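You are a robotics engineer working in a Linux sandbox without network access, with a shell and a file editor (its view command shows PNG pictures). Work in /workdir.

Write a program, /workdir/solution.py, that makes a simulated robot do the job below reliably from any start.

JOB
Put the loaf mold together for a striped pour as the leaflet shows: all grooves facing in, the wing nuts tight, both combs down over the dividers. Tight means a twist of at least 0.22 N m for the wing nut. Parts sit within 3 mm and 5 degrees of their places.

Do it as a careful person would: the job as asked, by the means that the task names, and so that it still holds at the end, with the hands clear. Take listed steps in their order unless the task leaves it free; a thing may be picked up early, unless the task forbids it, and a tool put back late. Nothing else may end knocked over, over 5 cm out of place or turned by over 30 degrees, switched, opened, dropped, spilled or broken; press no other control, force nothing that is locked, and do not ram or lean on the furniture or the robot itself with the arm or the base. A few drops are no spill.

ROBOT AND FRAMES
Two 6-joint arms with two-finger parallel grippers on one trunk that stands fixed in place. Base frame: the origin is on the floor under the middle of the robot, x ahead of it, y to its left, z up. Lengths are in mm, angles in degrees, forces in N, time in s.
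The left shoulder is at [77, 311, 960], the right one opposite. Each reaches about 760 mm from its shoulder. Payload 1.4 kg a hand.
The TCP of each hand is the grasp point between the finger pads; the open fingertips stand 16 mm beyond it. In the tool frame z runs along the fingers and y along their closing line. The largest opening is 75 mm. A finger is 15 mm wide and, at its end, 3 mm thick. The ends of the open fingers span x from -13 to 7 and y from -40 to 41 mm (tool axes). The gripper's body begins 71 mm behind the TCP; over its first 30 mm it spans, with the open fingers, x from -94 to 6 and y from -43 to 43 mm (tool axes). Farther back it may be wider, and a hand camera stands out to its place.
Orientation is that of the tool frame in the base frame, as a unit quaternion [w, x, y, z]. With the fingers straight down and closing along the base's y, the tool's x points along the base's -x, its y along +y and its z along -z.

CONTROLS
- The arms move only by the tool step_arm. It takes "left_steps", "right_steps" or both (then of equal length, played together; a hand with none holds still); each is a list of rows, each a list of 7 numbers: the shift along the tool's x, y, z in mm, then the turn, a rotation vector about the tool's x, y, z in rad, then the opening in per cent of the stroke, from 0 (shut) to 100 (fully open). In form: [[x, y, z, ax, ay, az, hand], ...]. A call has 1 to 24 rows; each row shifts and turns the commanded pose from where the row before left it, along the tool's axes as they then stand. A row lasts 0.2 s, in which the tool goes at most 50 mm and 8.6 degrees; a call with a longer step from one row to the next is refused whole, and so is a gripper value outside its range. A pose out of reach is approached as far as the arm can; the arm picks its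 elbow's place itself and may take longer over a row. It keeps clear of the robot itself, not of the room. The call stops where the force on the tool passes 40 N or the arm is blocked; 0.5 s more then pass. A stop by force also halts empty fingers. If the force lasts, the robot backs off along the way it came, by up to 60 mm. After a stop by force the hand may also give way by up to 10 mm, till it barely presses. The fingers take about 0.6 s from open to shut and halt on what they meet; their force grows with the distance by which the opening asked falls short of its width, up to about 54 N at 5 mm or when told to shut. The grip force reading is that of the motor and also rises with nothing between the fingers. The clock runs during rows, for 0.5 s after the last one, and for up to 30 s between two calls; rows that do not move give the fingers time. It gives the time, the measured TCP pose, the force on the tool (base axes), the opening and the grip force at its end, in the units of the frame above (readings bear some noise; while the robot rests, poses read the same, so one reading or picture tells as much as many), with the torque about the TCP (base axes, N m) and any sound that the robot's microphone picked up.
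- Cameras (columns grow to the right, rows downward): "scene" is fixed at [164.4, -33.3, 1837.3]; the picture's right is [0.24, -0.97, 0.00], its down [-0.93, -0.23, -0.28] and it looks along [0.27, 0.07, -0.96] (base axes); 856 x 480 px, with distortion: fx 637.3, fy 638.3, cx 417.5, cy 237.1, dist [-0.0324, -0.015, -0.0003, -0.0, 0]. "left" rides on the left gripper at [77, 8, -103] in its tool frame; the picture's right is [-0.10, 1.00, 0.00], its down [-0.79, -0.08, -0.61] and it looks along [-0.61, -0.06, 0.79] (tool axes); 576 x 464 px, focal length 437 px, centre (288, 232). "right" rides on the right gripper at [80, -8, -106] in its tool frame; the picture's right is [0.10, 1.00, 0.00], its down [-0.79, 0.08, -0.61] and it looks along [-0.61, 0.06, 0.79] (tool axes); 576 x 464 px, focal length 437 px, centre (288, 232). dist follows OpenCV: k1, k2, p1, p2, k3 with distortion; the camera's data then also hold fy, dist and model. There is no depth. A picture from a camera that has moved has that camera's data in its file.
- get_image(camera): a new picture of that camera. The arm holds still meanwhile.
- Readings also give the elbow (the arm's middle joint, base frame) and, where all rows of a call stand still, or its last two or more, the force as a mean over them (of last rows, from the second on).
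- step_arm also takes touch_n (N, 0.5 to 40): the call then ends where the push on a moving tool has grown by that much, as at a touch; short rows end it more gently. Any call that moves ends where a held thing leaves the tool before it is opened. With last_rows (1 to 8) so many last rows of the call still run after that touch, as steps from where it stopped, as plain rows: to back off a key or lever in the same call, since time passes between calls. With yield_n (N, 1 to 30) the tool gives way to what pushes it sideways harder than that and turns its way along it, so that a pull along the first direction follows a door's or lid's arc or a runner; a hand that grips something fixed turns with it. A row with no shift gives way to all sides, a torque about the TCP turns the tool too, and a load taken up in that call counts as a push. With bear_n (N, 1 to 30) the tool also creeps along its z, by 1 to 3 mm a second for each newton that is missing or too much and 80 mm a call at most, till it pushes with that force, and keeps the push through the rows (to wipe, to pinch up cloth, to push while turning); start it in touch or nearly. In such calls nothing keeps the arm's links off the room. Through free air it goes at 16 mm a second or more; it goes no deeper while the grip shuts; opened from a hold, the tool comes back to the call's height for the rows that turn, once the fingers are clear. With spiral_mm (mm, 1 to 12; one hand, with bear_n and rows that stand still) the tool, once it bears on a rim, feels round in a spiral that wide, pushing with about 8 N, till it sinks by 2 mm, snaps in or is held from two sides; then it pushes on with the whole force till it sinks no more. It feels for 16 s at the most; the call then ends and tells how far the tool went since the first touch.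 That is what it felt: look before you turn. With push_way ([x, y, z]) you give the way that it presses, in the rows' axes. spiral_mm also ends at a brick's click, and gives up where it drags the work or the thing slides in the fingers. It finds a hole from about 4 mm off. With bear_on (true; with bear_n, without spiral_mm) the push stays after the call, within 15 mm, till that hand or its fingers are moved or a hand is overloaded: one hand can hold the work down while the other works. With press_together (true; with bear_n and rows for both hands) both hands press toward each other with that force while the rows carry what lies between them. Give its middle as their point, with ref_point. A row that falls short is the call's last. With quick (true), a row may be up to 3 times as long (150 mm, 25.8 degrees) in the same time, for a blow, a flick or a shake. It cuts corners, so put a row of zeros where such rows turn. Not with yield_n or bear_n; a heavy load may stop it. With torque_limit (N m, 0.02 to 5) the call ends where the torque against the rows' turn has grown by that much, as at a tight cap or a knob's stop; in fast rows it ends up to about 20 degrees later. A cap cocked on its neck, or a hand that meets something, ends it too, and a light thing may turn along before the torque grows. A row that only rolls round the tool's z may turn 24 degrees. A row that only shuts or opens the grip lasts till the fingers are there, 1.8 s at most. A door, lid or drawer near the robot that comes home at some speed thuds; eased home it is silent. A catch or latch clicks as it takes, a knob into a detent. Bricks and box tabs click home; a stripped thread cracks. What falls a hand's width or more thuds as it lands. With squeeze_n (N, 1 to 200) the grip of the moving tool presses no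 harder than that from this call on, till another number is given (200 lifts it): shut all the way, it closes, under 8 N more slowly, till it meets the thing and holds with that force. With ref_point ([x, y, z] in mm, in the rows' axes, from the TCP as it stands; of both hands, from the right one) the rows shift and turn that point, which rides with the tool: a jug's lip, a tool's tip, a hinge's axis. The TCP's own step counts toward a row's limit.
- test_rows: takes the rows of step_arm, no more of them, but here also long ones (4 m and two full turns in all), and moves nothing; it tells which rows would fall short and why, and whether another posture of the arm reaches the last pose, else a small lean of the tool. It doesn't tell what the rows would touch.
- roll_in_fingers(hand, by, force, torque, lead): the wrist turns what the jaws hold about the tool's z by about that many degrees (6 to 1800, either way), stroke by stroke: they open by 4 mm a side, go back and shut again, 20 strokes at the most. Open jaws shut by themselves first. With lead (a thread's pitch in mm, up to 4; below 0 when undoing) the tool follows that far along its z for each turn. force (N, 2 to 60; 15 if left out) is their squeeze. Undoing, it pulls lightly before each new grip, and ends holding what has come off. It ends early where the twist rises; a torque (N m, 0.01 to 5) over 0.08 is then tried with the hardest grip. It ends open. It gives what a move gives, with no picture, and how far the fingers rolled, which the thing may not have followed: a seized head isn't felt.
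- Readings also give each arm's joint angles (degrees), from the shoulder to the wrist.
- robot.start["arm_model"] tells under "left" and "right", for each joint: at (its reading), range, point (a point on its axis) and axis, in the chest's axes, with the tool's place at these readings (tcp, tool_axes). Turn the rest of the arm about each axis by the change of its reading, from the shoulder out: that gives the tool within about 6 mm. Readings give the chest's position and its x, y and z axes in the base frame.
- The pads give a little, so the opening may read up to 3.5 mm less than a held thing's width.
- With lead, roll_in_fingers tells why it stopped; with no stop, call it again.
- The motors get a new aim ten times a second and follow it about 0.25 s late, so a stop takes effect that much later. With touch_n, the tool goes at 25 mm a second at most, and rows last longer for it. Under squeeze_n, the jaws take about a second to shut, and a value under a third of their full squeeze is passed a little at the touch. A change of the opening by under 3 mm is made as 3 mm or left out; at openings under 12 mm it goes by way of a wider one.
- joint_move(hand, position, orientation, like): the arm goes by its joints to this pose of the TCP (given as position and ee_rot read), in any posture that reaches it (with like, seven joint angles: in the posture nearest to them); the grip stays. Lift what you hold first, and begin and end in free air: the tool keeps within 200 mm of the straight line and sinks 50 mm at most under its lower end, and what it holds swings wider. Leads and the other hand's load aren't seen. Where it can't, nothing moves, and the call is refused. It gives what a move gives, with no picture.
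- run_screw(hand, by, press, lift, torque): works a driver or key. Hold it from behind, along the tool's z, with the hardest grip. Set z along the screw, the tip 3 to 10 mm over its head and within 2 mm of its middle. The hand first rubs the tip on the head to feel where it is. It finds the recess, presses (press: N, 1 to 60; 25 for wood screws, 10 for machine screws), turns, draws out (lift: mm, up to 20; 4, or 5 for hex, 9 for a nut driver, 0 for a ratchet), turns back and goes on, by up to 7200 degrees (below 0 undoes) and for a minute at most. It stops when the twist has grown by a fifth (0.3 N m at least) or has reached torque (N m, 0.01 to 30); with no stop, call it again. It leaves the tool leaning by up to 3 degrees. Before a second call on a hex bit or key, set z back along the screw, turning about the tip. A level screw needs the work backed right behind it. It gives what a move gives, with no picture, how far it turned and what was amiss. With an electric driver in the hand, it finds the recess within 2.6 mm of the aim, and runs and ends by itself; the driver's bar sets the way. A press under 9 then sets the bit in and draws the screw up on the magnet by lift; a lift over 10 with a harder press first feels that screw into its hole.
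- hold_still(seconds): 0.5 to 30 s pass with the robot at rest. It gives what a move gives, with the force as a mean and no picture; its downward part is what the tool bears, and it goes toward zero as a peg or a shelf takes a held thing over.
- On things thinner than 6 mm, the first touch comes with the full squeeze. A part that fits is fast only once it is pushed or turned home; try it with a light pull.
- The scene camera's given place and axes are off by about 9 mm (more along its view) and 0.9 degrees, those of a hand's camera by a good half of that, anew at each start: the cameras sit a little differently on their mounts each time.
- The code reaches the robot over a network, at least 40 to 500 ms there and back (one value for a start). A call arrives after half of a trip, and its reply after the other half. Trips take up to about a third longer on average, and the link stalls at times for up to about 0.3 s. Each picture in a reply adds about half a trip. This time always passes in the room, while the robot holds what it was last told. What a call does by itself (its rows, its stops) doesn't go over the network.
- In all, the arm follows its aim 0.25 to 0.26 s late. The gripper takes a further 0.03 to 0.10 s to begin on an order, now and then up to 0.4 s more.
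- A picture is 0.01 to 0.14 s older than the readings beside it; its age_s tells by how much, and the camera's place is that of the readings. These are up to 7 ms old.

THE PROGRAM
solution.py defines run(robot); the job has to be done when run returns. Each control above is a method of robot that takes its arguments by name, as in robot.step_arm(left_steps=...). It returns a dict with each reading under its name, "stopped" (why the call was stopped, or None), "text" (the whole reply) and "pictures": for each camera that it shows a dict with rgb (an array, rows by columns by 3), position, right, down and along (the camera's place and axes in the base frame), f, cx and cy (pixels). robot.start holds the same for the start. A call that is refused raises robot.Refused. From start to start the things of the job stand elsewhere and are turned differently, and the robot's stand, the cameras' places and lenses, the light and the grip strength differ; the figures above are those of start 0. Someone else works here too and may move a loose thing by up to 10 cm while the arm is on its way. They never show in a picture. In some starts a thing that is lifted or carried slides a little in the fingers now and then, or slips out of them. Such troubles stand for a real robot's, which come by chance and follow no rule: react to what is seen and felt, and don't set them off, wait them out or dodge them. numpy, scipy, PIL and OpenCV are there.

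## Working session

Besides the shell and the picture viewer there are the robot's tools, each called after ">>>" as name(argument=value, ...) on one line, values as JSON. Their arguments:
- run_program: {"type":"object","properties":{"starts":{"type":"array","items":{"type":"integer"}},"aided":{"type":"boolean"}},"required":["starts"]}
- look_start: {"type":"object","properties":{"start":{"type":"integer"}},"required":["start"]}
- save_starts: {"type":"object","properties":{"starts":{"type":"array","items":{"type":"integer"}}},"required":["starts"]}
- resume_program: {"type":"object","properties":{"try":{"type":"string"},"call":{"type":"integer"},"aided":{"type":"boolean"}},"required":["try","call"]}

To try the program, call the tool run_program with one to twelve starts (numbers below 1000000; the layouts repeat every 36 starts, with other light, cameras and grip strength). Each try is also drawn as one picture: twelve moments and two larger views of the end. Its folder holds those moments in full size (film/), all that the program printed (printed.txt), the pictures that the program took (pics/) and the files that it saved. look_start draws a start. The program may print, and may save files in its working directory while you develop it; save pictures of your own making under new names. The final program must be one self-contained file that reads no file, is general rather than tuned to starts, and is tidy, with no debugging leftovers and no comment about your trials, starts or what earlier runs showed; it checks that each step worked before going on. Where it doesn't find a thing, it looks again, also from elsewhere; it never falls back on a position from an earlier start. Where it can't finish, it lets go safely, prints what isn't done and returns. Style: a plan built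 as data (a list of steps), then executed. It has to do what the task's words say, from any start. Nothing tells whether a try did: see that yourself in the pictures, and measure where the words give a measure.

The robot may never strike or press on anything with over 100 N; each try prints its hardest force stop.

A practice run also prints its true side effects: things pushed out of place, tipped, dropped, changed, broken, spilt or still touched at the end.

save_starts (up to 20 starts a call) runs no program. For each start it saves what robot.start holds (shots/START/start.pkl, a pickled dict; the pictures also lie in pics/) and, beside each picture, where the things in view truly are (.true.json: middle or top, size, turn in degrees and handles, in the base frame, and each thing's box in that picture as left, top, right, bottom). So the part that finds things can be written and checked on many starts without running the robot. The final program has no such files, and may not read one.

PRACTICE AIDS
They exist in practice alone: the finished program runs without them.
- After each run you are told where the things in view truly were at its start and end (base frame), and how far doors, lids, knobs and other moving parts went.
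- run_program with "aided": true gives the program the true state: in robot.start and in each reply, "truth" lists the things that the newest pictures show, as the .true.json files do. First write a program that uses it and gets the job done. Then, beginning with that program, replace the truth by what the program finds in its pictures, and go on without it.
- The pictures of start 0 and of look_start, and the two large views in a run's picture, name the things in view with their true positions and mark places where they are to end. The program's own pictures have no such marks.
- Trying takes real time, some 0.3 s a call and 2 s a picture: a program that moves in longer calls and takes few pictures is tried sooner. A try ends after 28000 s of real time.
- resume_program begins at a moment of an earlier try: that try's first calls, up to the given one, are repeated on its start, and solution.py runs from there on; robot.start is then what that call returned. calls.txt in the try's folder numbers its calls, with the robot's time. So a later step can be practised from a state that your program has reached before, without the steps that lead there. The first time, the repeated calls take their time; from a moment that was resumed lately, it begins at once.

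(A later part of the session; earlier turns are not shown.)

```bash
cd /workdir && cat src/g_plan.py
```

```text
# ---------------------------------------------------------------- where the parts belong

class Seat:
    """A part's place on the base. The part starts to engage `entry` mm above it, in the parts of kind `guide`."""

    def __init__(self, name, kind, place, yaws, entry, guide=None):
        self.name, self.kind, self.entry, self.guide = name, kind, entry, guide
        self.poses = [frame(turn(Z, yaw), place) for yaw in yaws]
        self.place = np.array(place, float)


WALL_TOP = BASE_THICK + WALL_HIGH
WALL_SEATS = [Seat(f'long wall {n + 1}', 'wall', (0, j * STUD_Y, BASE_THICK), [90 - 90 * j], STUD_TOP - BASE_THICK)
              for n, j in enumerate(BOTH)]
PLATE_SEATS = [Seat(f'end plate {n + 1}', 'plate', (i * GROOVE_X, 0, BASE_THICK), [-90 * i], WALL_HIGH, 'wall')
               for n, i in enumerate(BOTH)]
NUT_SEATS = [Seat(f'wing nut {n + 1}', 'nut', (i * STUD_X, j * STUD_Y, STUD_TOP), range(0, 360, 15), 0)
             for n, (i, j) in enumerate([(-1, -1), (1, 1), (-1, 1), (1, -1)])]
DIVIDER_SEATS = [Seat(f'divider {n + 1}', 'divider', (0, k * LANE, BASE_THICK), [0, 180], WALL_HIGH, 'plate')
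                 for n, k in enumerate((0, -1, 1))]
COMB_SEATS = [Seat(f'comb {n + 1}', 'comb', (i * NOTCH_X, 0, WALL_TOP - NOTCH_DEEP), [90, -90], 23, 'wall')
              for n, i in enumerate(BOTH)]
SEATS = WALL_SEATS + PLATE_SEATS + NUT_SEATS + DIVIDER_SEATS + COMB_SEATS
MOLD = np.array([[[-127, -74, 0], [127, 74, 112]]], float)


# ---------------------------------------------------------------- ways to hold a part

FINGERTIP = np.array([[6.7, 0, TIP], [-4.5, 0, TIP], [-9.0, 0, 10.0]])
GRIP_DEPTH = {'wall': 28.0, 'plate': 26.0, 'divider': 24.0, 'comb': 11.5}
WING_SPAN, ASKEW_SPAN, WING_TIPS = 35.0, 34.0, np.array([0, 0, 13.5])
NUT_PAD = np.array([0.8, 0, 9])
LEANS, ROUGH_LEANS = range(-52, 53, 4), (-54, -46, -39.5, *range(-35, 36, 7), 39.5, 46, 54)
LIFT, SWEEP_OPENING = 35.0, 9.0


def stations(start, goal, step):
    mm, degrees = apart(start, goal)
    count = max(1, math.ceil((mm + 2.5 * degrees) / step))
    return [between(start, goal, k / count) for k in range(count + 1)]


def upright(T):
    return T[2, 2] > 0.8


def pinch(point, down, across, lean, depth, pad, cant=0):
    """The tool frame that has the pad's point `pad` on the line down through `point`, and its tips `depth` below."""
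    R = turn(np.cross(across, down), cant) @ turn(across, lean) @ axes_zy(down, across)
    T = frame(R, point - R @ pad)
    return shifted(T, down * (depth - ((apply(T, FINGERTIP) - point) @ down).max()))


class Grip:
    """The tool's frame in a part's frame, the way along which it comes in, and the width between the pads."""

    def __init__(self, local, way, width, cost=0.0, margin=13.0):
        self.local, self.way, self.width, self.cost = local, way, width, cost
        self.opening, self.steepness = min(STROKE, width + margin), -local[2, 2]
        self.on_top = way[2] < -0.99

    def at(self, T, back=0.0):
        """The tool's frame for a part at T, this far before it gets there."""
        return T @ shifted(self.local, -back * self.way)


def nut_holds(down, rough):
    """By the wing tips, or roughly by the hub's two ends."""
    holds, depth = [], min(10, (SHAPES['nut'].lowest(down) - WING_TIPS) @ down - 0.1)
    for cant in range(-30, 31, 10) if rough else (0,):
        dip = abs(math.sin(math.radians(cant)))
        if cant == 0 or depth > WING_SPAN * dip - 2:
            holds.append((WING_TIPS, down, unit(X - down * down[0]), depth - 17.5 * dip, NUT_PAD, cant, WING_SPAN, abs(cant) / 6))
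        if rough and abs(down[2]) < 0.6:
            holds.append((5.6 * Z, down, unit(Z - down * down[2]), -1 - 3 * dip, NUT_PAD, cant, 11.5, 1 + abs(cant) / 6))
    return holds


def askew_grip(down, skew, lean, cant, lift):
    """The pads close on a nut from any side, with the lower fingertip just off the floor, and hold whatever they meet."""
    nut, across = SHAPES['nut'], turn(down, skew) @ unit(X - down * down[0])
    reach = nut.edges.reshape(-1, 3) @ across
    point, opening = nut.middle + across * ((reach.max() + reach.min()) / 2 - nut.middle @ across), np.ptp(reach) + 10
    depth = (nut.lowest(down) - point) @ down - lift - (opening / 2 + 2) * abs(math.sin(math.radians(cant)))
    return Grip(pinch(point, down, across, lean, depth, NUT_PAD, cant), down, ASKEW_SPAN, 3 + lift / 2 + abs(cant) / 3, opening - ASKEW_SPAN)


def slab_holds(kind, down, rough):
    """By the two faces at the top; if the part has fallen over, also at its other edges or across its height."""
    length, thickness, height = np.diff(SHAPES[kind].bounds, axis=0)[0]
    shifts, depth = length * np.array([-0.3, -0.15, 0, 0.15, 0.3] if rough else [0]), GRIP_DEPTH[kind]
    holds = [([x, 0, height], -Z, Y, depth, thickness, abs(x) / 10) for x in shifts]
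    if rough and down[2] > -0.95:
        side = math.copysign(1, down[1])
        holds += [([x, 0, z], way, Y, 12.0, thickness, 2 + abs(x) / 10) for x in shifts for z, way in ((height, -Z), (0, Z))]
        holds += [([s * length / 2, 0, z * height], -s * X, Y, 16.0, thickness, length / 25) for s in BOTH for z in (0.2, 0.5, 0.8)]
        holds += [([x, -side * thickness / 2, height / 2], side * Y, Z, deep, height, cost + abs(x) / 25)
                  for x in shifts for deep, cost in ((thickness - 1.5, 0), (0.6 * thickness, 2))]
    return [(point, way, across, deep, [-0.2 * deep, 0, TIP - 0.6 * deep], 0, width, cost)
            for point, way, across, deep, width, cost in holds if way @ down > -0.2 and width < STROKE]


def grips(kind, T, rough=False):
    """The ways to take hold of a part that rests at T; `rough` ones are second best."""
    down = -T[2, :3]
    holds = nut_holds(down, rough) if kind == 'nut' else slab_holds(kind, down, rough)
    found = [Grip(pinch(np.array(point), way, flip * across, lean, depth, pad, cant), way, width, cost + (lean / 35) ** 2)
             for point, way, across, depth, pad, cant, width, cost in holds for lean in (ROUGH_LEANS if rough else LEANS) for flip in BOTH]
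    own = placed(SHAPES[kind].hull, np.eye(4))
    palm = gripper_shape(STROKE, np.array([80.0, 0, -106])).hull[2 * len(FINGER_SLABS):]
    return [grip for grip in found if separation(placed(palm, grip.local), own) > 4]


def strain(space, T, opening, rise, way=-Z):
    """How awkward it is to bring the tool to T over this last stretch of its way; infinite if it cannot be done."""
    tool = space.arm.tool
    q = tool.solve(T)
    spare = slack(q)
    if spare > 4:
        top = tool.solve(shifted(T, -rise * way))
        spare = min(spare, slack(top))
    if spare <= 4:
        return math.inf
    room = space.room(q, opening, None, 12)
    if room < 3 or space.room(top, opening, None, 12) < 6:
        return math.inf
    return 20 / spare + 12 / room


class Move:
    """One arm takes a part with one grip and lets it go at `pose`, from where it comes to `rest`."""

    def __init__(self, cost, arm, thing, grip, pose, rest=None):
        self.cost, self.arm, self.thing, self.grip, self.pose, self.rest = cost, arm, thing, grip, pose, rest


def cheapest(moves):
    return min((move for move in moves if move and move.cost < math.inf), key=lambda move: move.cost, default=None)


class Planner:
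    """Finds how a part gets to its seat: at once, or by way of places where it is set down and taken anew."""

    def __init__(self, cell, thing):
        self.cell, self.thing, self.kind = cell, thing, thing.kind
        self.spaces = {arm: cell.space(arm, [thing], alone=True).grazing() for arm in cell.arms.values()}
        mold = placed(MOLD, cell.base.T if cell.site is None else cell.site)
        self.later = {arm: Space(arm, np.vstack([space.obstacles, mold])) for arm, space in self.spaces.items()}
        self.obstacles = np.vstack([cell.obstacles([thing]), mold] + cell.swept())
        self.takes = self.ways_to_take(grips(self.kind, thing.T))

    def strain_at(self, arm, grip, T, rise=LIFT, way=-Z):
        return strain(self.spaces[arm], grip.at(T), grip.opening, rise, way)

    def coming_in(self, arm, grip, T):
        return self.strain_at(arm, grip, T, LIFT, T[:3, :3] @ grip.way)

    def whim(self):
        """After a failure, other choices get their chance."""
        return self.cell.rng.uniform(0, self.thing.failures)

    def ways_to_take(self, choice):
        T = self.thing.T
        moves = [Move(grip.cost + self.coming_in(arm, grip, T) + self.whim(), arm, self.thing, grip, T) for arm in self.spaces for grip in choice]
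        return sorted((move for move in moves if move.cost < math.inf), key=lambda move: move.cost)

    def into_seat(self, arm, grip, seat, cost=0.0):
        """The easiest of a seat's poses for this grip; that pose is given in the base's frame."""
        fit = grip.steepness > 0.78 and grip.width == WING_SPAN if self.kind == 'nut' else grip.steepness > 0.65 and grip.on_top
        cost += 4 * (1 - grip.steepness)
        return cheapest(Move(cost + self.strain_at(arm, grip, self.cell.base.T @ pose, seat.entry + 15) + self.whim(), arm, self.thing, grip, pose)
                        for pose in seat.poses if fit)

    def direct(self, seat):
        return cheapest(self.into_seat(take.arm, take.grip, seat, take.cost) for take in self.takes)

    def free_place(self, attitude):
        """A random pose in this attitude on the table or on a board, and a cost for its nearness to things; or None."""
        table, shape, rng = self.cell.table, SHAPES[self.kind], self.cell.rng
        T = frame(turn(Z, rng.uniform(0, 360)) @ attitude, [*rng.uniform([max(table.near, 230), max(table.right, -520)], [600, 560]), 0])
        corners = apply(T, shape.corners)
        inset = table.inset(corners).min()
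        if inset < (30 if self.kind == 'nut' else 8):
            return None
        floor = TABLE + BOARD_THICK * any((np.abs(apply(inv(board.T), corners)[:, :2]) < board.shape.bounds[1, :2] - 6).all()
                                         for board in self.cell.all('board'))
        T[2, 3] = floor - apply(T, shape.lowest(-T[2, :3]))[2]
        room = separation(placed(shape.hull, T), self.obstacles[tops(self.obstacles) > floor + 4])
        return None if room < 14 else (T, 25 / room + max(0, 90 - inset) / 30 + np.linalg.norm(T[:2, 3] - self.cell.base.T[:2, 3]) / 400)

    def set_down(self, take, rest):
        """The cheapest way to leave the part at `rest`. A nut that is let go tipped falls upright."""
        moves, floor = [], apply(rest, self.thing.shape.lowest(-rest[2, :3]))[2]
        for tip in (-28, -18, 0, 18, 28) if self.kind == 'nut' and upright(rest) and not upright(take.pose) else (0,):
            pose = shifted(rest @ frame(turn(X, tip)), HUB_RADIUS * abs(math.sin(math.radians(tip))) * Z)
            tips = apply(take.grip.at(pose), np.vstack([FINGERTIP + s * take.grip.opening / 2 * Y for s in BOTH]))
            drop, steepness = max(0, floor - tips[:, 2].min()), -take.grip.at(pose)[2, 2]
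            if steepness > 0.68 and drop < 12:
                pose = shifted(pose, drop * Z)
                cost = take.cost + (tip / 22) ** 2 + 3 * (1 - steepness) + drop + self.strain_at(take.arm, take.grip, pose)
                moves.append(Move(cost, take.arm, self.thing, take.grip, pose, rest))
        return cheapest(moves)

    def to_table(self, takes, attitude, onward):
        """The best move to a free place at which one of the `onward` moves can take over."""
        moves = []
        for count in range(15000 if takes and onward else 0):
            rest, cost = self.free_place(attitude) or (None, math.inf)
            cost += first_finite(move.cost + strain(self.later[move.arm], rest @ move.grip.local, move.grip.opening, LIFT)
                                 for move in onward if rest is not None)
            move = cost < math.inf and next(filter(None, (self.set_down(take, rest) for take in takes)), None)
            if move:
                move.cost += cost
                moves.append(move)
            if len(moves) * (1 + count / 1500) > 30:
                break
        return cheapest(moves)

    def regrip(self, seat, takes=None):
        """Stand the part where it can be taken to its seat from."""
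        onward = [self.into_seat(arm, grip, seat, grip.cost) for arm in self.spaces for grip in grips(self.kind, np.eye(4))[::3]]
        takes = [take for take in takes or self.takes if take.grip.steepness > 0.25]
        return self.to_table(takes, np.eye(3), sorted(filter(None, onward), key=lambda move: move.cost))

    def stand(self, takes):
        """Stand the part at an open place."""
        onward = [Move(grip.cost, arm, self.thing, grip, None) for arm in self.spaces for grip in grips(self.kind, np.eye(4)) if grip.cost < 0.25]
        return self.to_table([take for take in takes if take.grip.steepness > 0.25], np.eye(3), onward)

    def clear(self):
        """Move the part out of the way, if possible so that it stands ready."""
        return self.stand(self.takes) or self.fetch()

    def rough_takes(self):
        takes = self.ways_to_take(grips(self.kind, self.thing.T, rough=True))
        if self.kind == 'nut' and (not takes or takes[0].cost > 8 or self.thing.failures > 1):
            choice = self.cell.rng.uniform([0, -52, -10, 0], [360, 52, 10, 2.5], (10000, 4))
            takes = sorted(takes + self.ways_to_take([askew_grip(-self.thing.T[2, :3], *row) for row in choice]), key=lambda move: move.cost)
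        return takes

    def fetch(self):
        """Bring the part, held anyhow, to an open place where it is easy to take."""
        return self.lay(self.rough_takes()[:25], np.eye(3) if upright(self.thing.T) else turn(X, math.copysign(90, self.thing.T[2, 1])))

    def lay(self, takes, attitude):
        choice = [grip for grip in grips(self.kind, frame(attitude), self.kind != 'nut') if grip.cost < 1.7 and (self.kind != 'nut' or grip.steepness > 0.5)]
        onward = [Move(grip.cost, arm, self.thing, grip, None) for arm in self.spaces for grip in choice]
        return self.to_table(takes, attitude, sorted(onward, key=lambda move: move.cost))

    def pass_on(self, take, seat):
        """Where in the air, and how, the other hand takes the part by its top from the hand that has it."""
        giver, taker, rng, moves = take.arm, self.cell.other(take.arm), self.cell.rng, []
        hand = np.vstack([placed(giver.hull(take.grip.opening), take.grip.at(np.eye(4), back)) for back in (0, 20)])
        choice = [grip for grip in grips(self.kind, np.eye(4), rough=True) if grip.steepness > 0.8
                  and all(separation(placed(taker.hull(grip.opening), grip.at(np.eye(4), back)), hand) > 7 for back in (0, 25, 50))]
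        costs = [grip.cost + getattr(self.into_seat(taker, grip, seat), 'cost', 12) for grip in choice]
        for k in np.argsort(costs)[rng.integers(min(10, len(choice)), size=1200)] if choice else ():
            a, b = take.grip.local[:3, 2], choice[k].local[:3, 2]
            apart_from = unit(a - b + rng.normal(0, 0.05, 3))
            R = rot(rng.normal(0, [0.3, 0.4, 0.6])) @ axes_zy(SIDE[giver.hand] * Y, -Z) @ axes_zy(apart_from, a + b + rng.normal(0, 0.1, 3)).T
            T = frame(R, rng.uniform([280, -160, TABLE + 100], [520, 160, TABLE + 280]) - R @ self.thing.shape.middle)
            cost = take.cost + costs[k] + (T[2, 3] - TABLE) / 150 + self.coming_in(giver, take.grip, T)
            cost += self.coming_in(taker, choice[k], T) if cost < math.inf else 0
            if cost < math.inf and separation(placed(self.thing.shape.hull, T), self.obstacles) > 30:
                qa, qb = giver.tool.solve(take.grip.at(T)), taker.tool.solve(choice[k].at(T))
                if min(separation(links(giver.hand, qa), taker.boxes(qb)), separation(links(taker.hand, qb), giver.boxes(qa))) > 20:
                    moves.append(Move(cost, taker, self.thing, choice[k], T))
            if len(moves) == 30:
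                break
        return cheapest(moves)

    def take_to_pass_on(self, seat):
        """A rough hold from which the part gets to its seat, if need be by way of the other hand."""
        takes = self.rough_takes()
        direct = [(self.into_seat(take.arm, take.grip, seat, take.cost), take) for take in takes[:40]]
        options = [pair for pair in direct if pair[0]] or [(self.pass_on(take, seat), take) for take in takes[:8] + takes[8:64:7]]
        return min((pair for pair in options if pair[0]), key=lambda pair: pair[0].cost, default=(None, None))[1]

    def draw_back(self, point):
        """Slide the standing part along its length, away from a point, until only one of its clips holds it."""
        T, own = self.thing.T, self.thing.shape.hull + [[0, -4, 6], [0, 4, 0]]
        way = T[:3, 0] * np.sign((T[:3, 3] - point) @ T[:3, 0])
        others = np.vstack([placed(thing.shape.hull, thing.T) for thing in self.cell.things if thing is not self.thing])
        for stroke in (74, 60, 45):
            rest = shifted(T, stroke * way)
            if separation(placed(own, rest), others) > 0:
                move = cheapest(Move(take.cost + self.strain_at(take.arm, take.grip, rest), take.arm, self.thing, take.grip, rest, rest)
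                                for take in self.takes)
                if move:
                    return move
        return None

    def awkwardness(self, point):
        """How hemmed in, or how far out of reach, a part would be at this point."""
        dot, tall = placed(np.zeros((1, 2, 3)), frame(None, point + 60 * Z)), self.obstacles[tops(self.obstacles) > point[2] + 25]
        far = min(np.linalg.norm((point - shoulder(hand))[:2]) for hand in SIDE)
        return (110 - separation(dot, tall, 110)) / 10 + max(0, far - 450) / 10 + max(0, 60 - self.cell.table.inset(point)) / 10

    def sweep(self):
        """A stroke of the fingertips that slides the part to where it is easier to get at. The move's pose is the tool's last."""
        thing, rng, moves = self.thing, self.cell.rng, []
        own, floor = placed(thing.shape.hull, thing.T), self.cell.floor(thing.middle[None, :2])[0]
        others = self.cell.obstacles([thing])
        others = others[tops(others) > floor + 4]
        # A nut may spin as it is pushed, so it is its middle that keeps a wing's length from other things.
        body, clear = (thing.shape.middle + np.zeros((1, 2, 3)), 24) if self.kind == 'nut' else (thing.shape.hull, 6)
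        room, inset = min(clear, separation(placed(body, thing.T), others)), min(70, self.cell.table.inset(thing.middle) + 10)
        for _ in range(4000):
            bearing = rng.uniform(0, 360) if self.kind == 'nut' else heading(thing.T[:3, 0]) + 90 * rng.integers(4)
            arm, stroke = list(self.spaces)[rng.integers(2)], level(bearing) * rng.uniform(20, 80)
            way = stations(thing.T, shifted(thing.T, stroke), 10.0)
            if self.cell.table.inset(thing.middle + stroke) < inset or any(separation(placed(body, T), others) < room - 1 for T in way):
                continue
            R = turn(level(rng.uniform(0, 360)), rng.uniform(0, 62)) @ turn(Z, rng.uniform(0, 360)) @ TOOL_DOWN
            tips = np.vstack([FINGERTIP + s * (SWEEP_OPENING / 2 + 3) * Y for s in BOTH]) @ R.T
            T = frame(R, [*(thing.middle - tips.mean(0))[:2], floor + min(3.0, thing.shape.bounds[1, 1] - 1.5) - tips[:, 2].min()])
            if slack(arm.tool.solve(T)) < 0:
                continue
            first = next(pose for pose in (shifted(T, -back * level(bearing)) for back in range(12, 400, 4))
                         if separation(placed(arm.hull(SWEEP_OPENING), pose), own) > 4)
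            last = shifted(first, stroke + 4 * level(bearing))
            cost = self.awkwardness(thing.middle + stroke) + self.whim() + apart(first, T)[0] / 15
            for share in (0, 1, 0.5, 0.25, 0.75):
                cost += strain(self.spaces[arm], between(first, last, share), SWEEP_OPENING, LIFT) / 5 if cost < math.inf else 0
            if cost < math.inf:
                moves.append(Move(cost, arm, thing, Grip(inv(thing.T) @ first, -thing.T[2, :3], SWEEP_OPENING, margin=0), last, way[-1]))
            if len(moves) == 60:
                break
        return cheapest(moves)


def first_finite(costs):
    return next((cost for cost in costs if cost < math.inf), math.inf)
```

```bash
cd /workdir && cat src/z_job.py
```

```text
# ---------------------------------------------------------------- the job

ATTEMPTS = 10
TOLERANCE = 3.0


class Job(Surveyor):
    """The steps of the plan, and getting back on track when one of them goes wrong."""

    def first_of(self, *options):
        """Of (plans, action) pairs, carry out the first that has a plan, with its best one. False if none has."""
        for plans, action in options:
            move = cheapest(plans)
            if move:
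                action(move)
                return True
        return False

    def ways_to_free(self, planners):
        return ((planner.sweep() for planner in planners), self.sweep), ((self.make_room(planner.thing) for planner in planners), self.draw)

    def stand_nuts(self, hemmed_in_too):
        """Stand up the nuts, clear of where the mold is going to be."""
        self.site = self.choose_site()[0]
        self.empty_hands()
        for _ in range(16):
            planners = [Planner(self, nut) for nut in self.loose('nut') if not upright(nut.T) and nut.failures < 4]
            if not self.first_of(*[(map(Planner.clear, [planner]), self.shift) for planner in planners],
                                 *self.ways_to_free(planners if hemmed_in_too else [])):
                break
        self.site = None

    def fit(self, seat):
        """Get a part into this seat, by as many moves as it takes."""
        for _ in range(12):
            self.empty_hands(None if self.occupant(seat) else seat.kind)
            if self.occupant(seat):
                return self.true_up(self.occupant(seat))
            holder = next((arm for arm in self.arms.values() if arm.held), None)
            if holder:
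                self.pass_along(holder, seat)
            else:
                self.pick_for(seat)
        raise Trouble(f'no {seat.kind} can be brought to its place')

    def pick_for(self, seat):
        """Take a part that can go to the seat, or else bring one to where it can be taken better."""
        planners = [Planner(self, thing) for thing in self.loose(seat.kind)]
        stands, slab = seat.kind != 'divider', seat.kind != 'nut'
        if not self.first_of(((planner.direct(seat) for planner in planners), self.take),
                             ((planner.regrip(seat) for planner in planners if stands), self.shift),
                             ((planner.take_to_pass_on(seat) for planner in planners if slab), self.take),
                             ((planner.fetch() for planner in planners if stands), self.shift),
                             *self.ways_to_free(planners)):
            raise Trouble(f'no {seat.kind} can be taken hold of')

    def make_room(self, thing):
        """A move that draws back the nearest of the tall parts beside this one."""
        spot = placed(np.zeros((1, 2, 3)), frame(None, thing.middle))
        gaps = {other: separation(spot, placed(other.shape.hull, other.T), 150) for kind in ('divider', 'plate', 'wall', 'comb')
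                for other in self.loose(kind) if other is not thing and upright(other.T) and not other.drawn}
        return next(filter(None, (Planner(self, other).draw_back(thing.middle) for other in sorted(gaps, key=gaps.get) if gaps[other] < 150)), None)

    def pass_along(self, arm, seat):
        """Bring the held part to the seat, or to the other hand, or back to the table."""
        thing = arm.held
        planner, take = Planner(self, thing), arm.taken
        tired = thing.kind == 'nut' and arm.tries >= 2
        move = not tired and planner.into_seat(arm, take.grip, seat)
        arm.tries += 1
        thing.failures += arm.tries > 1
        if move:
            return (self.start_nut if thing.kind == 'nut' else self.insert)(move, seat)
        move = thing.kind != 'divider' and take.grip.on_top and planner.regrip(seat, [take])
        if move:
            return self.put_down(move)
        move = thing.kind != 'nut' and planner.pass_on(take, seat)
        return self.hand_over(move) if move else self.set_aside(arm)

    def error(self, thing):
        """By how many millimetres a fitted part is off its place."""
        return float(np.linalg.norm(apply(thing.local, thing.shape.middle) - apply(thing.nominal, thing.shape.middle)))

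    def true_up(self, thing):
        """Take a fitted part again and centre it, if it sits near the end of what is allowed."""
        for _ in range(0 if thing.kind == 'nut' else 2):
            move = self.error(thing) > 0.75 * TOLERANCE and cheapest(Planner(self, thing).takes)
            if move:
                seat, pose, self.watched = thing.seat, thing.nominal, False
                self.grasp(move.arm, thing, move.grip)
                self.leave_in(move.arm, seat, pose)

    def fasten(self, seat):
        self.fit(seat)
        self.tighten(seat)

    def check(self):
        """Look at the finished mold from several sides."""
        parts = [thing for thing in self.things if thing.seat and thing.kind != 'nut']
        for thing in parts:
            self.belief.loosen(thing, spread(0.7, 0.3))
        for arm in list(self.arms.values()) * 2:
            self.park(self.other(arm))
            self.examine(apply(self.base.T, MOLD[0, 1] * (CUBE * [1, 1, 0] + Z)), arms=[arm], distance=(250, 380), rise=(45, 88))
        note('ERRORS', {t.seat.name: round(self.error(t), 1) for t in parts})
        for seat in SEATS:
            thing = self.occupant(seat)
            if thing is None or thing.misses > 2:
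                raise Trouble(f'{seat.name} is not seen in its place')
            if seat.kind != 'nut' and self.error(thing) > TOLERANCE:
                if seat.kind != 'wall':
                    self.true_up(thing)
                raise Trouble(f'{seat.name} is off its place')

    def withdraw(self):
        for arm in self.arms.values():
            self.back_off(arm)
        for arm in self.arms.values():
            self.park(arm)

    def back_off(self, arm):
        """Get the hand, and what it holds, out into free air."""
        self.go({arm: [arm.q]}, free=False)
        if not arm.held and arm.opening < arm.gap + 3:
            self.fingers(arm, min(STROKE, arm.gap + 14), squeeze_n=200)
        for _ in range(4):
            if self.space(arm).room(arm.q, arm.gap, arm.load) > 12:
                break
            self.rise(arm, 30, 8.0)

    def recover(self, trouble):
        """Back off, and find again whatever is not where it was believed to be."""
        lost = [thing for thing in self.things if thing.misses >= 3 and (not thing.parent or thing.kind == 'nut' and not thing.held)]
        if isinstance(trouble, Lost) and trouble.thing in self.things and trouble.thing not in lost:
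            lost.append(trouble.thing)
        if trouble is None and not lost:
            return
        note('RECOVER', trouble, [thing.kind for thing in lost])
        for arm in self.arms.values():
            self.back_off(arm)
            if arm.held:
                self.check_grip(arm)
        around = lost[0].middle if lost else None
        for thing in lost:
            if thing.kind == 'base':
                self.relocate_base()
            else:
                self.forget(thing)
        if self.surveyed:
            self.search(around=around)
            self.mark_clips()

    def relocate_base(self):
        """Find the base, with all that is on it, within a hand's width of where it was."""
        base, start = self.base, self.base.T
        guesses = [shifted(start, (x, y, 0)) for x in range(-90, 91, 45) for y in range(-90, 91, 45)]
        for _ in range(5):
            arm = self.move_to_see(apply(start, base.shape.corners * [1.3, 1.6, 0]), distance=(380, 480), rise=(55, 88))
            view, fits = self.picture(arm), []
            for T in guesses:
                self.belief.put(base, T, None, first_doubt('base', T, 2.5))
                solids = self.solids(base)
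                trace = Trace(view, base.shape, T, solids)
                if trace.seen > 30:
                    fits.append((T, self.belief.measure(view, base, solids, trace)[0]))
            fits = [fit for fit in fits if fit[1].support > 0.8 and fit[1].seen > 50]
            T, found = max(fits, key=lambda fit: fit[1].seen * (fit[1].support - 0.6), default=(start, None))
            self.belief.put(base, T, None, first_doubt('base', T, 15 if found else 0.3))
            if found:
                solids = self.solids(base)
                self.belief.measure(view, base, solids, Trace(view, base.shape, found.T, solids))[1]()
                return
        raise Lost(base)

    def attempt(self, action, *arguments):
        """Carry out one step of the plan. Gives None, or the trouble that could not be overcome."""
        trouble = None
        for _ in range(ATTEMPTS):
            try:
                self.recover(trouble)
                return action(self, *arguments)
            except (Trouble, self.robot.Refused) as error:
                trouble = error
                note('TROUBLE', error)
        return trouble

    def give_up(self):
        for arm in self.arms.values():
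            if arm.held and self.attempt(lambda job: arm.held and job.set_aside(arm)):
                self.fingers(arm, STROKE)
        self.attempt(Job.withdraw)


PLAN = [('find the parts', Job.survey),
        ('stand up the wing nuts', Job.stand_nuts, False),
        ('draw the base within reach', Job.place_base),
        ('stand up the remaining wing nuts', Job.stand_nuts, True),
        *[(f'fit {seat.name}', Job.fit, seat) for seat in WALL_SEATS + PLATE_SEATS],
        *[step for seat in NUT_SEATS for step in ((f'start {seat.name}', Job.fit, seat), (f'tighten {seat.name}', Job.fasten, seat))],
        *[(f'fit {seat.name}', Job.fit, seat) for seat in DIVIDER_SEATS + COMB_SEATS],
        ('check the mold', Job.check),
        ('take the hands away', Job.withdraw)]


def run(robot):
    job = Job(robot)
    for index, (_, action, *arguments) in enumerate(PLAN):
        trouble = job.attempt(action, *arguments)
        if trouble:
            job.give_up()
            print(f'Stopped because {trouble}. Not done: ' + ', '.join(step[0] for step in PLAN[index:]))
            return
    print('The mold is together.')
```

```bash
cd /workdir && cat src/h_hands.py
```

```text
# ---------------------------------------------------------------- handling

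SQUEEZE = {'nut': 18, 'wings': 30, 'base': 20}
CLIP = np.array([[-13, -7, 0], [13, 7, 18]])


def flipped(kind, axis):
    return turned_about(np.eye(4), turn(axis, 180), SHAPES[kind].middle)


# The ways in which a part can fill the same box and yet differ.
FLIPS = {kind: [np.eye(4)] + [flipped(kind, axis) for axis in {'wall': (Z, X, Y), 'plate': (Z,), 'comb': (X,)}.get(kind, ())] for kind in SHAPES}


def holds(gap, width):
    return gap > 6 if width == ASKEW_SPAN else abs(gap - width + 0.5) < min(4.0, 0.75 * width)


class Lost(Trouble):
    """A thing is not where it was believed to be."""

    def __init__(self, thing):
        super().__init__(f'lost sight of a {thing.kind}')
        self.thing = thing


class Hands(Cell):
    """Reaching, watching, taking and putting down."""

    def mark_clips(self):
        """The clips that hold plates and dividers upright stay behind when these are taken."""
        for thing in self.loose('plate') + self.loose('divider'):
            bounds = thing.shape.bounds
            if thing.T[2, 2] > 0.98 and thing.T[2, 3] < TABLE + 16 and not thing.drawn:
                clips = placed(np.array([CLIP + bounds * Y + 0.7 * end * X for end in bounds[:, 0]]), thing.T)
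                if all(np.linalg.norm(clips[:, :3].mean(0) - other[:, :3].mean(0)) > 8 for other in self.fixtures):
                    self.fixtures.append(clips)

    def rise(self, arm, height, step=12.0):
        """Go straight up by this much, or as far as the arm can."""
        lift = next(h for h in [*np.arange(height, 0, -10), 0] if not h or slack(arm.tool.solve(shifted(arm.T, h * Z))) > 2)
        if lift:
            self.slide(arm, shifted(arm.T, lift * Z), step)

    def park(self, arm):
        self.travel(arm, arm.tool.solve(frame(TOOL_DOWN, [270, -340 * SIDE[arm.hand], 1030])))

    def reach(self, arm, T, opening=None, onward=(), without=()):
        """Travel to a true pose. The other arm makes way if it is near that pose or those that follow."""
        goals = [arm.tool.solve(pose) for pose in (T, *onward)]
        if min(map(slack, goals)) < 0:
            raise Trouble('a place is out of reach')
        other = self.other(arm)
        if not other.held and min(separation(arm.boxes(q, opening), other.boxes()) for q in goals) < 30:
            self.park(other)
        try:
            self.travel(arm, goals[0], opening, without)
        except NoWay:
            if other.held:
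                raise
            self.park(other)
            self.travel(arm, goals[0], opening, without)

    def expect(self, arm, *things, also=()):
        """Look, and follow these things if they have shifted a little. Gives those that were seen, of the others `also`."""
        view = self.view = self.picture(arm)
        matches = self.regard(view)
        for thing in things:
            for mm, degrees in ((3, 3), (3, 15) if thing.held and thing.kind == 'nut' else (9, 10)):
                if thing in matches and not matches[thing].good:
                    matches[thing] = self.follow(view, thing, thing.play(mm, degrees))
        return [thing for thing in (*things, *also) if thing in matches and matches[thing].good]

    def follow(self, view, thing, S):
        """Fit a thing that may have moved by S; the belief changes only if it fits well."""
        before, solids = self.belief.P.copy(), self.solids(thing)
        self.belief.loosen(thing, S)
        found, take = self.belief.measure(view, thing, solids, Trace(view, thing.shape, thing.T, solids))
        found.good = found.support > 0.65 and found.surprise < 25 and found.seen > (15 if thing.kind == 'nut' else 35)
        note('   follow', thing.kind, round(found.support, 2), found.good and dT(thing.T, found.T))
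        if found.good:
            take()
            thing.misses = 0
        else:
            self.belief.P = before
        return found

    def count_sighting(self, view, thing):
        """A view from a new place also votes on whether a loose part's ends are there, and on which way its grooves
        and notches face. True if the part turns out to face another way than was believed."""
        thing.sightings, thing.misses = thing.sightings + 1, 0
        flips, solids, eye = FLIPS[thing.kind], self.solids(thing), view.T[:3, 3]
        traces = [Trace(view, thing.shape, thing.T @ flip, solids, 3.0) for flip in flips]
        if thing.parent or not all(trace.count for trace in traces) or any(np.linalg.norm(eye - other) < 20 for other in thing.eyes):
            return False
        thing.eyes.append(eye)
        for trace in traces:
            trace.probe(4)
        scores = [trace.weight * (trace.support() - 0.5) for trace in traces]
        reach = thing.shape.bounds[1, 0] - (5 if thing.kind == 'nut' else 1.5)
        thing.ends = thing.ends + [scores[0] @ (side * traces[0].points[:, 0] > reach) for side in BOTH]
        telling = [np.max([cdist(trace.uv, other.uv).min(1) for other in traces], 0) > 2.5 for trace in traces]
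        thing.votes = thing.votes + np.array([score @ mask for score, mask in zip(scores, telling)])
        best = int(thing.votes.argmax())
        note('   votes', thing.kind, thing.votes - thing.votes[0], thing.ends)
        self.belief.reframe(thing, flips[best])
        thing.votes, thing.ends = thing.votes[best ^ np.arange(len(flips))], thing.ends[::int(round(flips[best][0, 0]))]
        return best > 0

    def viewpoints(self, arm, point, count, keep_clear=(), distance=(150, 330), rise=(15, 75)):
        """Joint readings at which the arm's camera looks at a point."""
        space = Space(arm, np.vstack([self.space(arm).obstacles, *keep_clear]))
        home, mount, found = heading(shoulder(arm.hand) - point), inv(arm.camera.local), []
        for _ in range(count * 60):
            up = math.radians(self.rng.uniform(*rise))
            way = level(home + self.rng.normal(0, 60)) * math.cos(up) + Z * math.sin(up)
            R = axes_zy(-way, X) @ turn(Z, self.rng.uniform(0, 360)) @ turn(X, -self.rng.uniform(3, 14))
            q = arm.tool.solve(frame(R, point + way * self.rng.uniform(*distance)) @ mount)
            if slack(q) > 5 and space.room(q, STROKE, None, 26) > 25:
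                found.append(q)
                if len(found) == count:
                    break
        if space.room(arm.q, STROKE, None, 26) > 20:
            found.append(arm.q)
        return found

    def watch(self, arm, things, points, keep_clear=()):
        """Bring a free hand's camera to where it best tells how these things stand at these points."""
        others = [(gripper_shape(self.other(arm).gap), self.other(arm).T)]
        fingers, prior = gripper_shape(STROKE), np.linalg.inv(spread(2, 2))

        def doubt(q):
            T = arm.tool.place(q)
            arm.lens.camera, total = Thing('camera', T @ arm.camera.local), 0.0
            for thing in things:
                solids = others + [(fingers, T)] + [(t.shape, t.T) for t in self.things if t is not thing and t.parent]
                trace = Trace(arm.lens, thing.shape, thing.T, solids, 10.0)
                H = prior.copy()
                if trace.count:
                    weight = trace.weight / (1 + 0.16 * np.bincount(trace.edge, trace.weight))[trace.edge]
                    H += (trace.J.T * weight) @ trace.J
                for p in apply(inv(thing.T), points):
                    A = adjoint(frame(None, -p))[:3]
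                    total += np.trace(A @ np.linalg.solve(H, A.T))
            return total * (0.7 if q is arm.q else 1 + np.abs(q - arm.q).sum() / 1500)

        for q in sorted(self.viewpoints(arm, np.mean(points, 0), 24, keep_clear), key=doubt)[:4]:
            try:
                if q is not arm.q:
                    self.travel(arm, q, STROKE)
                return True
            except NoWay:
                continue
        return False

    def shut(self, arm, kind):
        if kind == 'nut':
            self.send({arm: [(arm.aim, 0.0)] * 8}, squeeze_n=6)
        self.send({arm: [(arm.aim, 0.0)] * 6}, squeeze_n=SQUEEZE.get(kind, 200))

    def attach(self, arm, thing, grip):
        """The pads have centred the part between them and, unless they hold a nut's wings, squared it."""
        local = inv(arm.T) @ thing.T
        if grip.width not in (WING_SPAN, ASKEW_SPAN):
            across = local[:3, np.abs(grip.local[:3, 1]).argmax()]
            local = turned_about(local, onto(across * np.sign(across[1]), Y), NUT_PAD)
        local = shifted(local, -apply(local, apply(grip.local, NUT_PAD))[1] * Y)
        self.belief.put(thing, local, arm.tool, spread(0.1, 0.1))
        self.belief.loosen(thing, thing.play(1.5, 15 if grip.width == ASKEW_SPAN else 4 if thing.kind == 'nut' else 2))
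        arm.held, arm.grip, arm.tries, thing.seat = thing, grip, 0, None
        arm.tool.load = KILOGRAMS[thing.kind]

    def detach(self, arm, T, parent, S):
        thing, arm.held, arm.tool.load = arm.held, None, 0.0
        self.belief.put(thing, T if parent is None else inv(parent.T) @ T, parent, S)

    def check_grip(self, arm):
        if not holds(arm.gap, arm.grip.width) or arm.squeeze < 3:
            thing = arm.held
            self.detach(arm, thing.T, None, spread(20, 30))
            raise Lost(thing)

    def ground(self, thing):
        """A nut is too small for a picture to tell its distance; the floor under it does."""
        if thing.kind == 'nut' and not thing.parent:
            self.belief.ground(thing, self.floor(thing.middle[None, :2])[0])

    def recognise(self, arm, thing):
        """The first close look at a part that is about to be taken. True if it shows the part."""
        if not self.expect(arm, thing):
            return False
        if self.count_sighting(self.view, thing):
            raise Trouble(f'a {thing.kind} faces the other way')
        self.ground(thing)
        return True

    def come_in(self, arm, thing, grip):
        """Bring the open fingers to a part, looking on the way."""
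        note('TAKE', thing.kind, arm.hand, thing.middle, 'lean', round(math.degrees(math.acos(-grip.at(thing.T)[2, 2]))), grip.way, grip.width)
        start = next((back for back in (75, 55) if self.space(arm, alone=True).fits(grip.at(thing.T, back), grip.opening, 15)), LIFT)
        self.reach(arm, grip.at(thing.T, start), grip.opening, [grip.at(thing.T)])
        if thing.held:
            self.check_grip(self.other(arm))
        nut, seen = thing.kind == 'nut', self.recognise(arm, thing)
        stops = [25 if nut else LIFT, 18 if grip.opening < grip.width + 8 else 8, 8, 8, -2.5 if grip.width == WING_SPAN and not upright(thing.T) else 0]
        for back in stops:
            if apart(arm.T, grip.at(thing.T, back))[0] < (1.5 if nut else 3):
                continue
            if thing.misses or (not seen and back < 25):
                self.slide(arm, grip.at(thing.T, start))
                raise Lost(thing)
            if self.slide(arm, grip.at(thing.T, back), 6.0, free=back > 0, touch_n=7) and apart(arm.T, grip.at(thing.T, max(back, 0)))[0] > 3:
                note('   blocked', back, dT(grip.at(thing.T), arm.T), feel(self, arm))
                self.slide(arm, grip.at(thing.T, start))
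                raise Trouble(f'the hand is blocked at a {thing.kind}')
            if back > 0 and seen:
                self.expect(arm, thing)
            elif back > 0:
                seen = self.recognise(arm, thing)
        note('   at grip', dT(grip.at(thing.T), arm.T))

    def grasp(self, arm, thing, grip):
        thing.failures += 1
        self.come_in(arm, thing, grip)
        self.shut(arm, thing.kind)
        note('   shut', feel(self, arm))
        if not holds(arm.gap, grip.width):
            self.fingers(arm, grip.opening)
            self.belief.loosen(thing, thing.play(3, 10))
            self.slide(arm, shifted(arm.T, -LIFT * thing.T[:3, :3] @ grip.way))
            raise Trouble(f'missed the grip on a {thing.kind}')
        self.attach(arm, thing, grip)
        thing.failures -= 1

    def take(self, move):
        arm, thing = move.arm, move.thing
        self.grasp(arm, thing, move.grip)
        self.rise(arm, 45 if thing.kind == 'nut' else 55, 8.0)
        note('   lifted', feel(self, arm))
        self.check_grip(arm)
        self.expect(arm, thing)
        note('   in hand', dT(inv(move.grip.local), thing.local))

    def carry(self, arm, T, onward=()):
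        """Bring the held part to T and see how it now sits in the hand."""
        thing = arm.held
        try:
            self.reach(arm, T @ inv(thing.local), None, [pose @ inv(thing.local) for pose in onward])
        finally:
            self.check_grip(arm)
        self.belief.loosen(thing, thing.play(0.7, 1))
        self.expect(arm, thing)

    def lower(self, arm, T, step=8.0, **options):
        """Move the held part straight to T."""
        stopped = self.slide(arm, T @ inv(arm.held.local), step, **options)
        self.check_grip(arm)
        return stopped

    def let_go(self, arm, T, parent, S):
        self.detach(arm, T, parent, S)
        self.go({arm: [arm.q]}, free=False)
        self.fingers(arm, arm.grip.opening, squeeze_n=200)
        self.rise(arm, 55)

    def put_down(self, move):
        arm, thing = move.arm, move.thing
        note('PUT', thing.kind, move.rest[:3, 3])
        self.carry(arm, shifted(move.pose, LIFT * Z), [move.pose])
        self.lower(arm, shifted(move.pose, 5 * Z))
        self.slide(arm, shifted(move.pose, -(0.7 if thing.kind == 'nut' else 2.0) * Z) @ inv(thing.local), 2.0, free=False)
        note('   down', dT(move.pose, thing.T), feel(self, arm))
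        self.leave(arm, move.rest, move.pose)

    def leave(self, arm, rest, pose):
        """Let go of a part that was to come down at `pose`, and see that it has come to rest."""
        thing = arm.held
        self.let_go(arm, shifted(rest, (thing.T - pose)[:3, 3] * [1, 1, 0]), None, spread(0.5, 0.5))
        self.belief.loosen(thing, thing.play(3, 10) if thing.kind == 'nut' else thing.play(1.5, 2))
        if not self.expect(arm, thing):
            raise Lost(thing)
        self.ground(thing)

    def shift(self, move):
        """Take a part and set it down where that was planned, if the hold turns out to suit."""
        self.take(move)
        onward = Planner(self, move.thing).set_down(move.arm.taken, move.rest)
        return self.put_down(onward) if onward else self.set_aside(move.arm)

    def set_aside(self, arm):
        """Put down what the arm holds at a free place."""
        planner, take = Planner(self, arm.held), arm.taken
        move = (arm.held.kind != 'divider' and planner.stand([take]) or planner.lay([take], turn(X, 90)) or planner.lay([take], turn(X, -90))
                or planner.to_table([take], arm.held.T[:3, :3], [take]))
        if move is None:
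            raise Trouble(f'no place to put a {arm.held.kind} down')
        self.put_down(move)

    def empty_hands(self, but=None):
        for arm in self.arms.values():
            if arm.held and arm.held.kind != but:
                self.set_aside(arm)

    def draw(self, move):
        """Slide a standing part along without lifting it out of its clips."""
        arm, thing = move.arm, move.thing
        note('DRAW', thing.kind, thing.middle, move.rest[:3, 3])
        stroke, thing.drawn = (move.rest - thing.T)[:3, 3], True
        self.grasp(arm, thing, move.grip)
        start = thing.T
        self.lower(arm, shifted(start, stroke + 1.5 * Z), 6.0, free=False)
        self.lower(arm, shifted(start, stroke - 2 * Z), 2.0, free=False)
        self.leave(arm, move.rest, move.pose)

    def hand_over(self, move):
        """Hold the part out, have the other hand take it by its top, and draw back."""
        taker, giver, thing = move.arm, self.other(move.arm), move.thing
        note('HAND OVER', thing.kind, move.pose[:3, 3])
        self.carry(giver, move.pose)
        self.grasp(taker, thing, move.grip)
        giver.held, giver.tool.load = None, 0.0
        self.go({arm: [arm.q] for arm in (giver, taker)}, free=False)
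        self.fingers(giver, giver.grip.opening)
        self.slide(giver, shifted(giver.T, -LIFT * thing.T[:3, :3] @ giver.grip.way), 8.0)
        self.check_grip(taker)
        self.belief.loosen(thing, thing.play(2, 3))
        self.expect(taker, thing)
        note('   in hand', dT(inv(move.grip.local), thing.local))
        self.park(giver)

    def sweep(self, move):
        """Slide a part along with the fingertips."""
        arm, thing = move.arm, move.thing
        note('SWEEP', thing.kind, thing.middle, move.rest[:3, 3])
        thing.failures += 1
        stroke = (move.pose - move.grip.at(thing.T))[:3, 3]
        self.come_in(arm, thing, move.grip)
        self.slide(arm, shifted(move.grip.at(thing.T), stroke), 5.0, free=False, touch_n=12)
        note('   swept', dT(move.pose, arm.T), feel(self, arm))
        self.slide(arm, shifted(arm.T, -8 * unit(stroke) + 3 * Z), 4.0)
        self.rise(arm, 55)
        self.fingers(arm, STROKE if self.space(arm).room(arm.q, STROKE) > 12 else SWEEP_OPENING)
        self.belief.put(thing, move.rest, None, spread(1, 1))
        self.belief.loosen(thing, thing.play(5, 15 if thing.kind == 'nut' else 4))
        if not self.expect(arm, thing):
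            raise Lost(thing)
        self.ground(thing)
```

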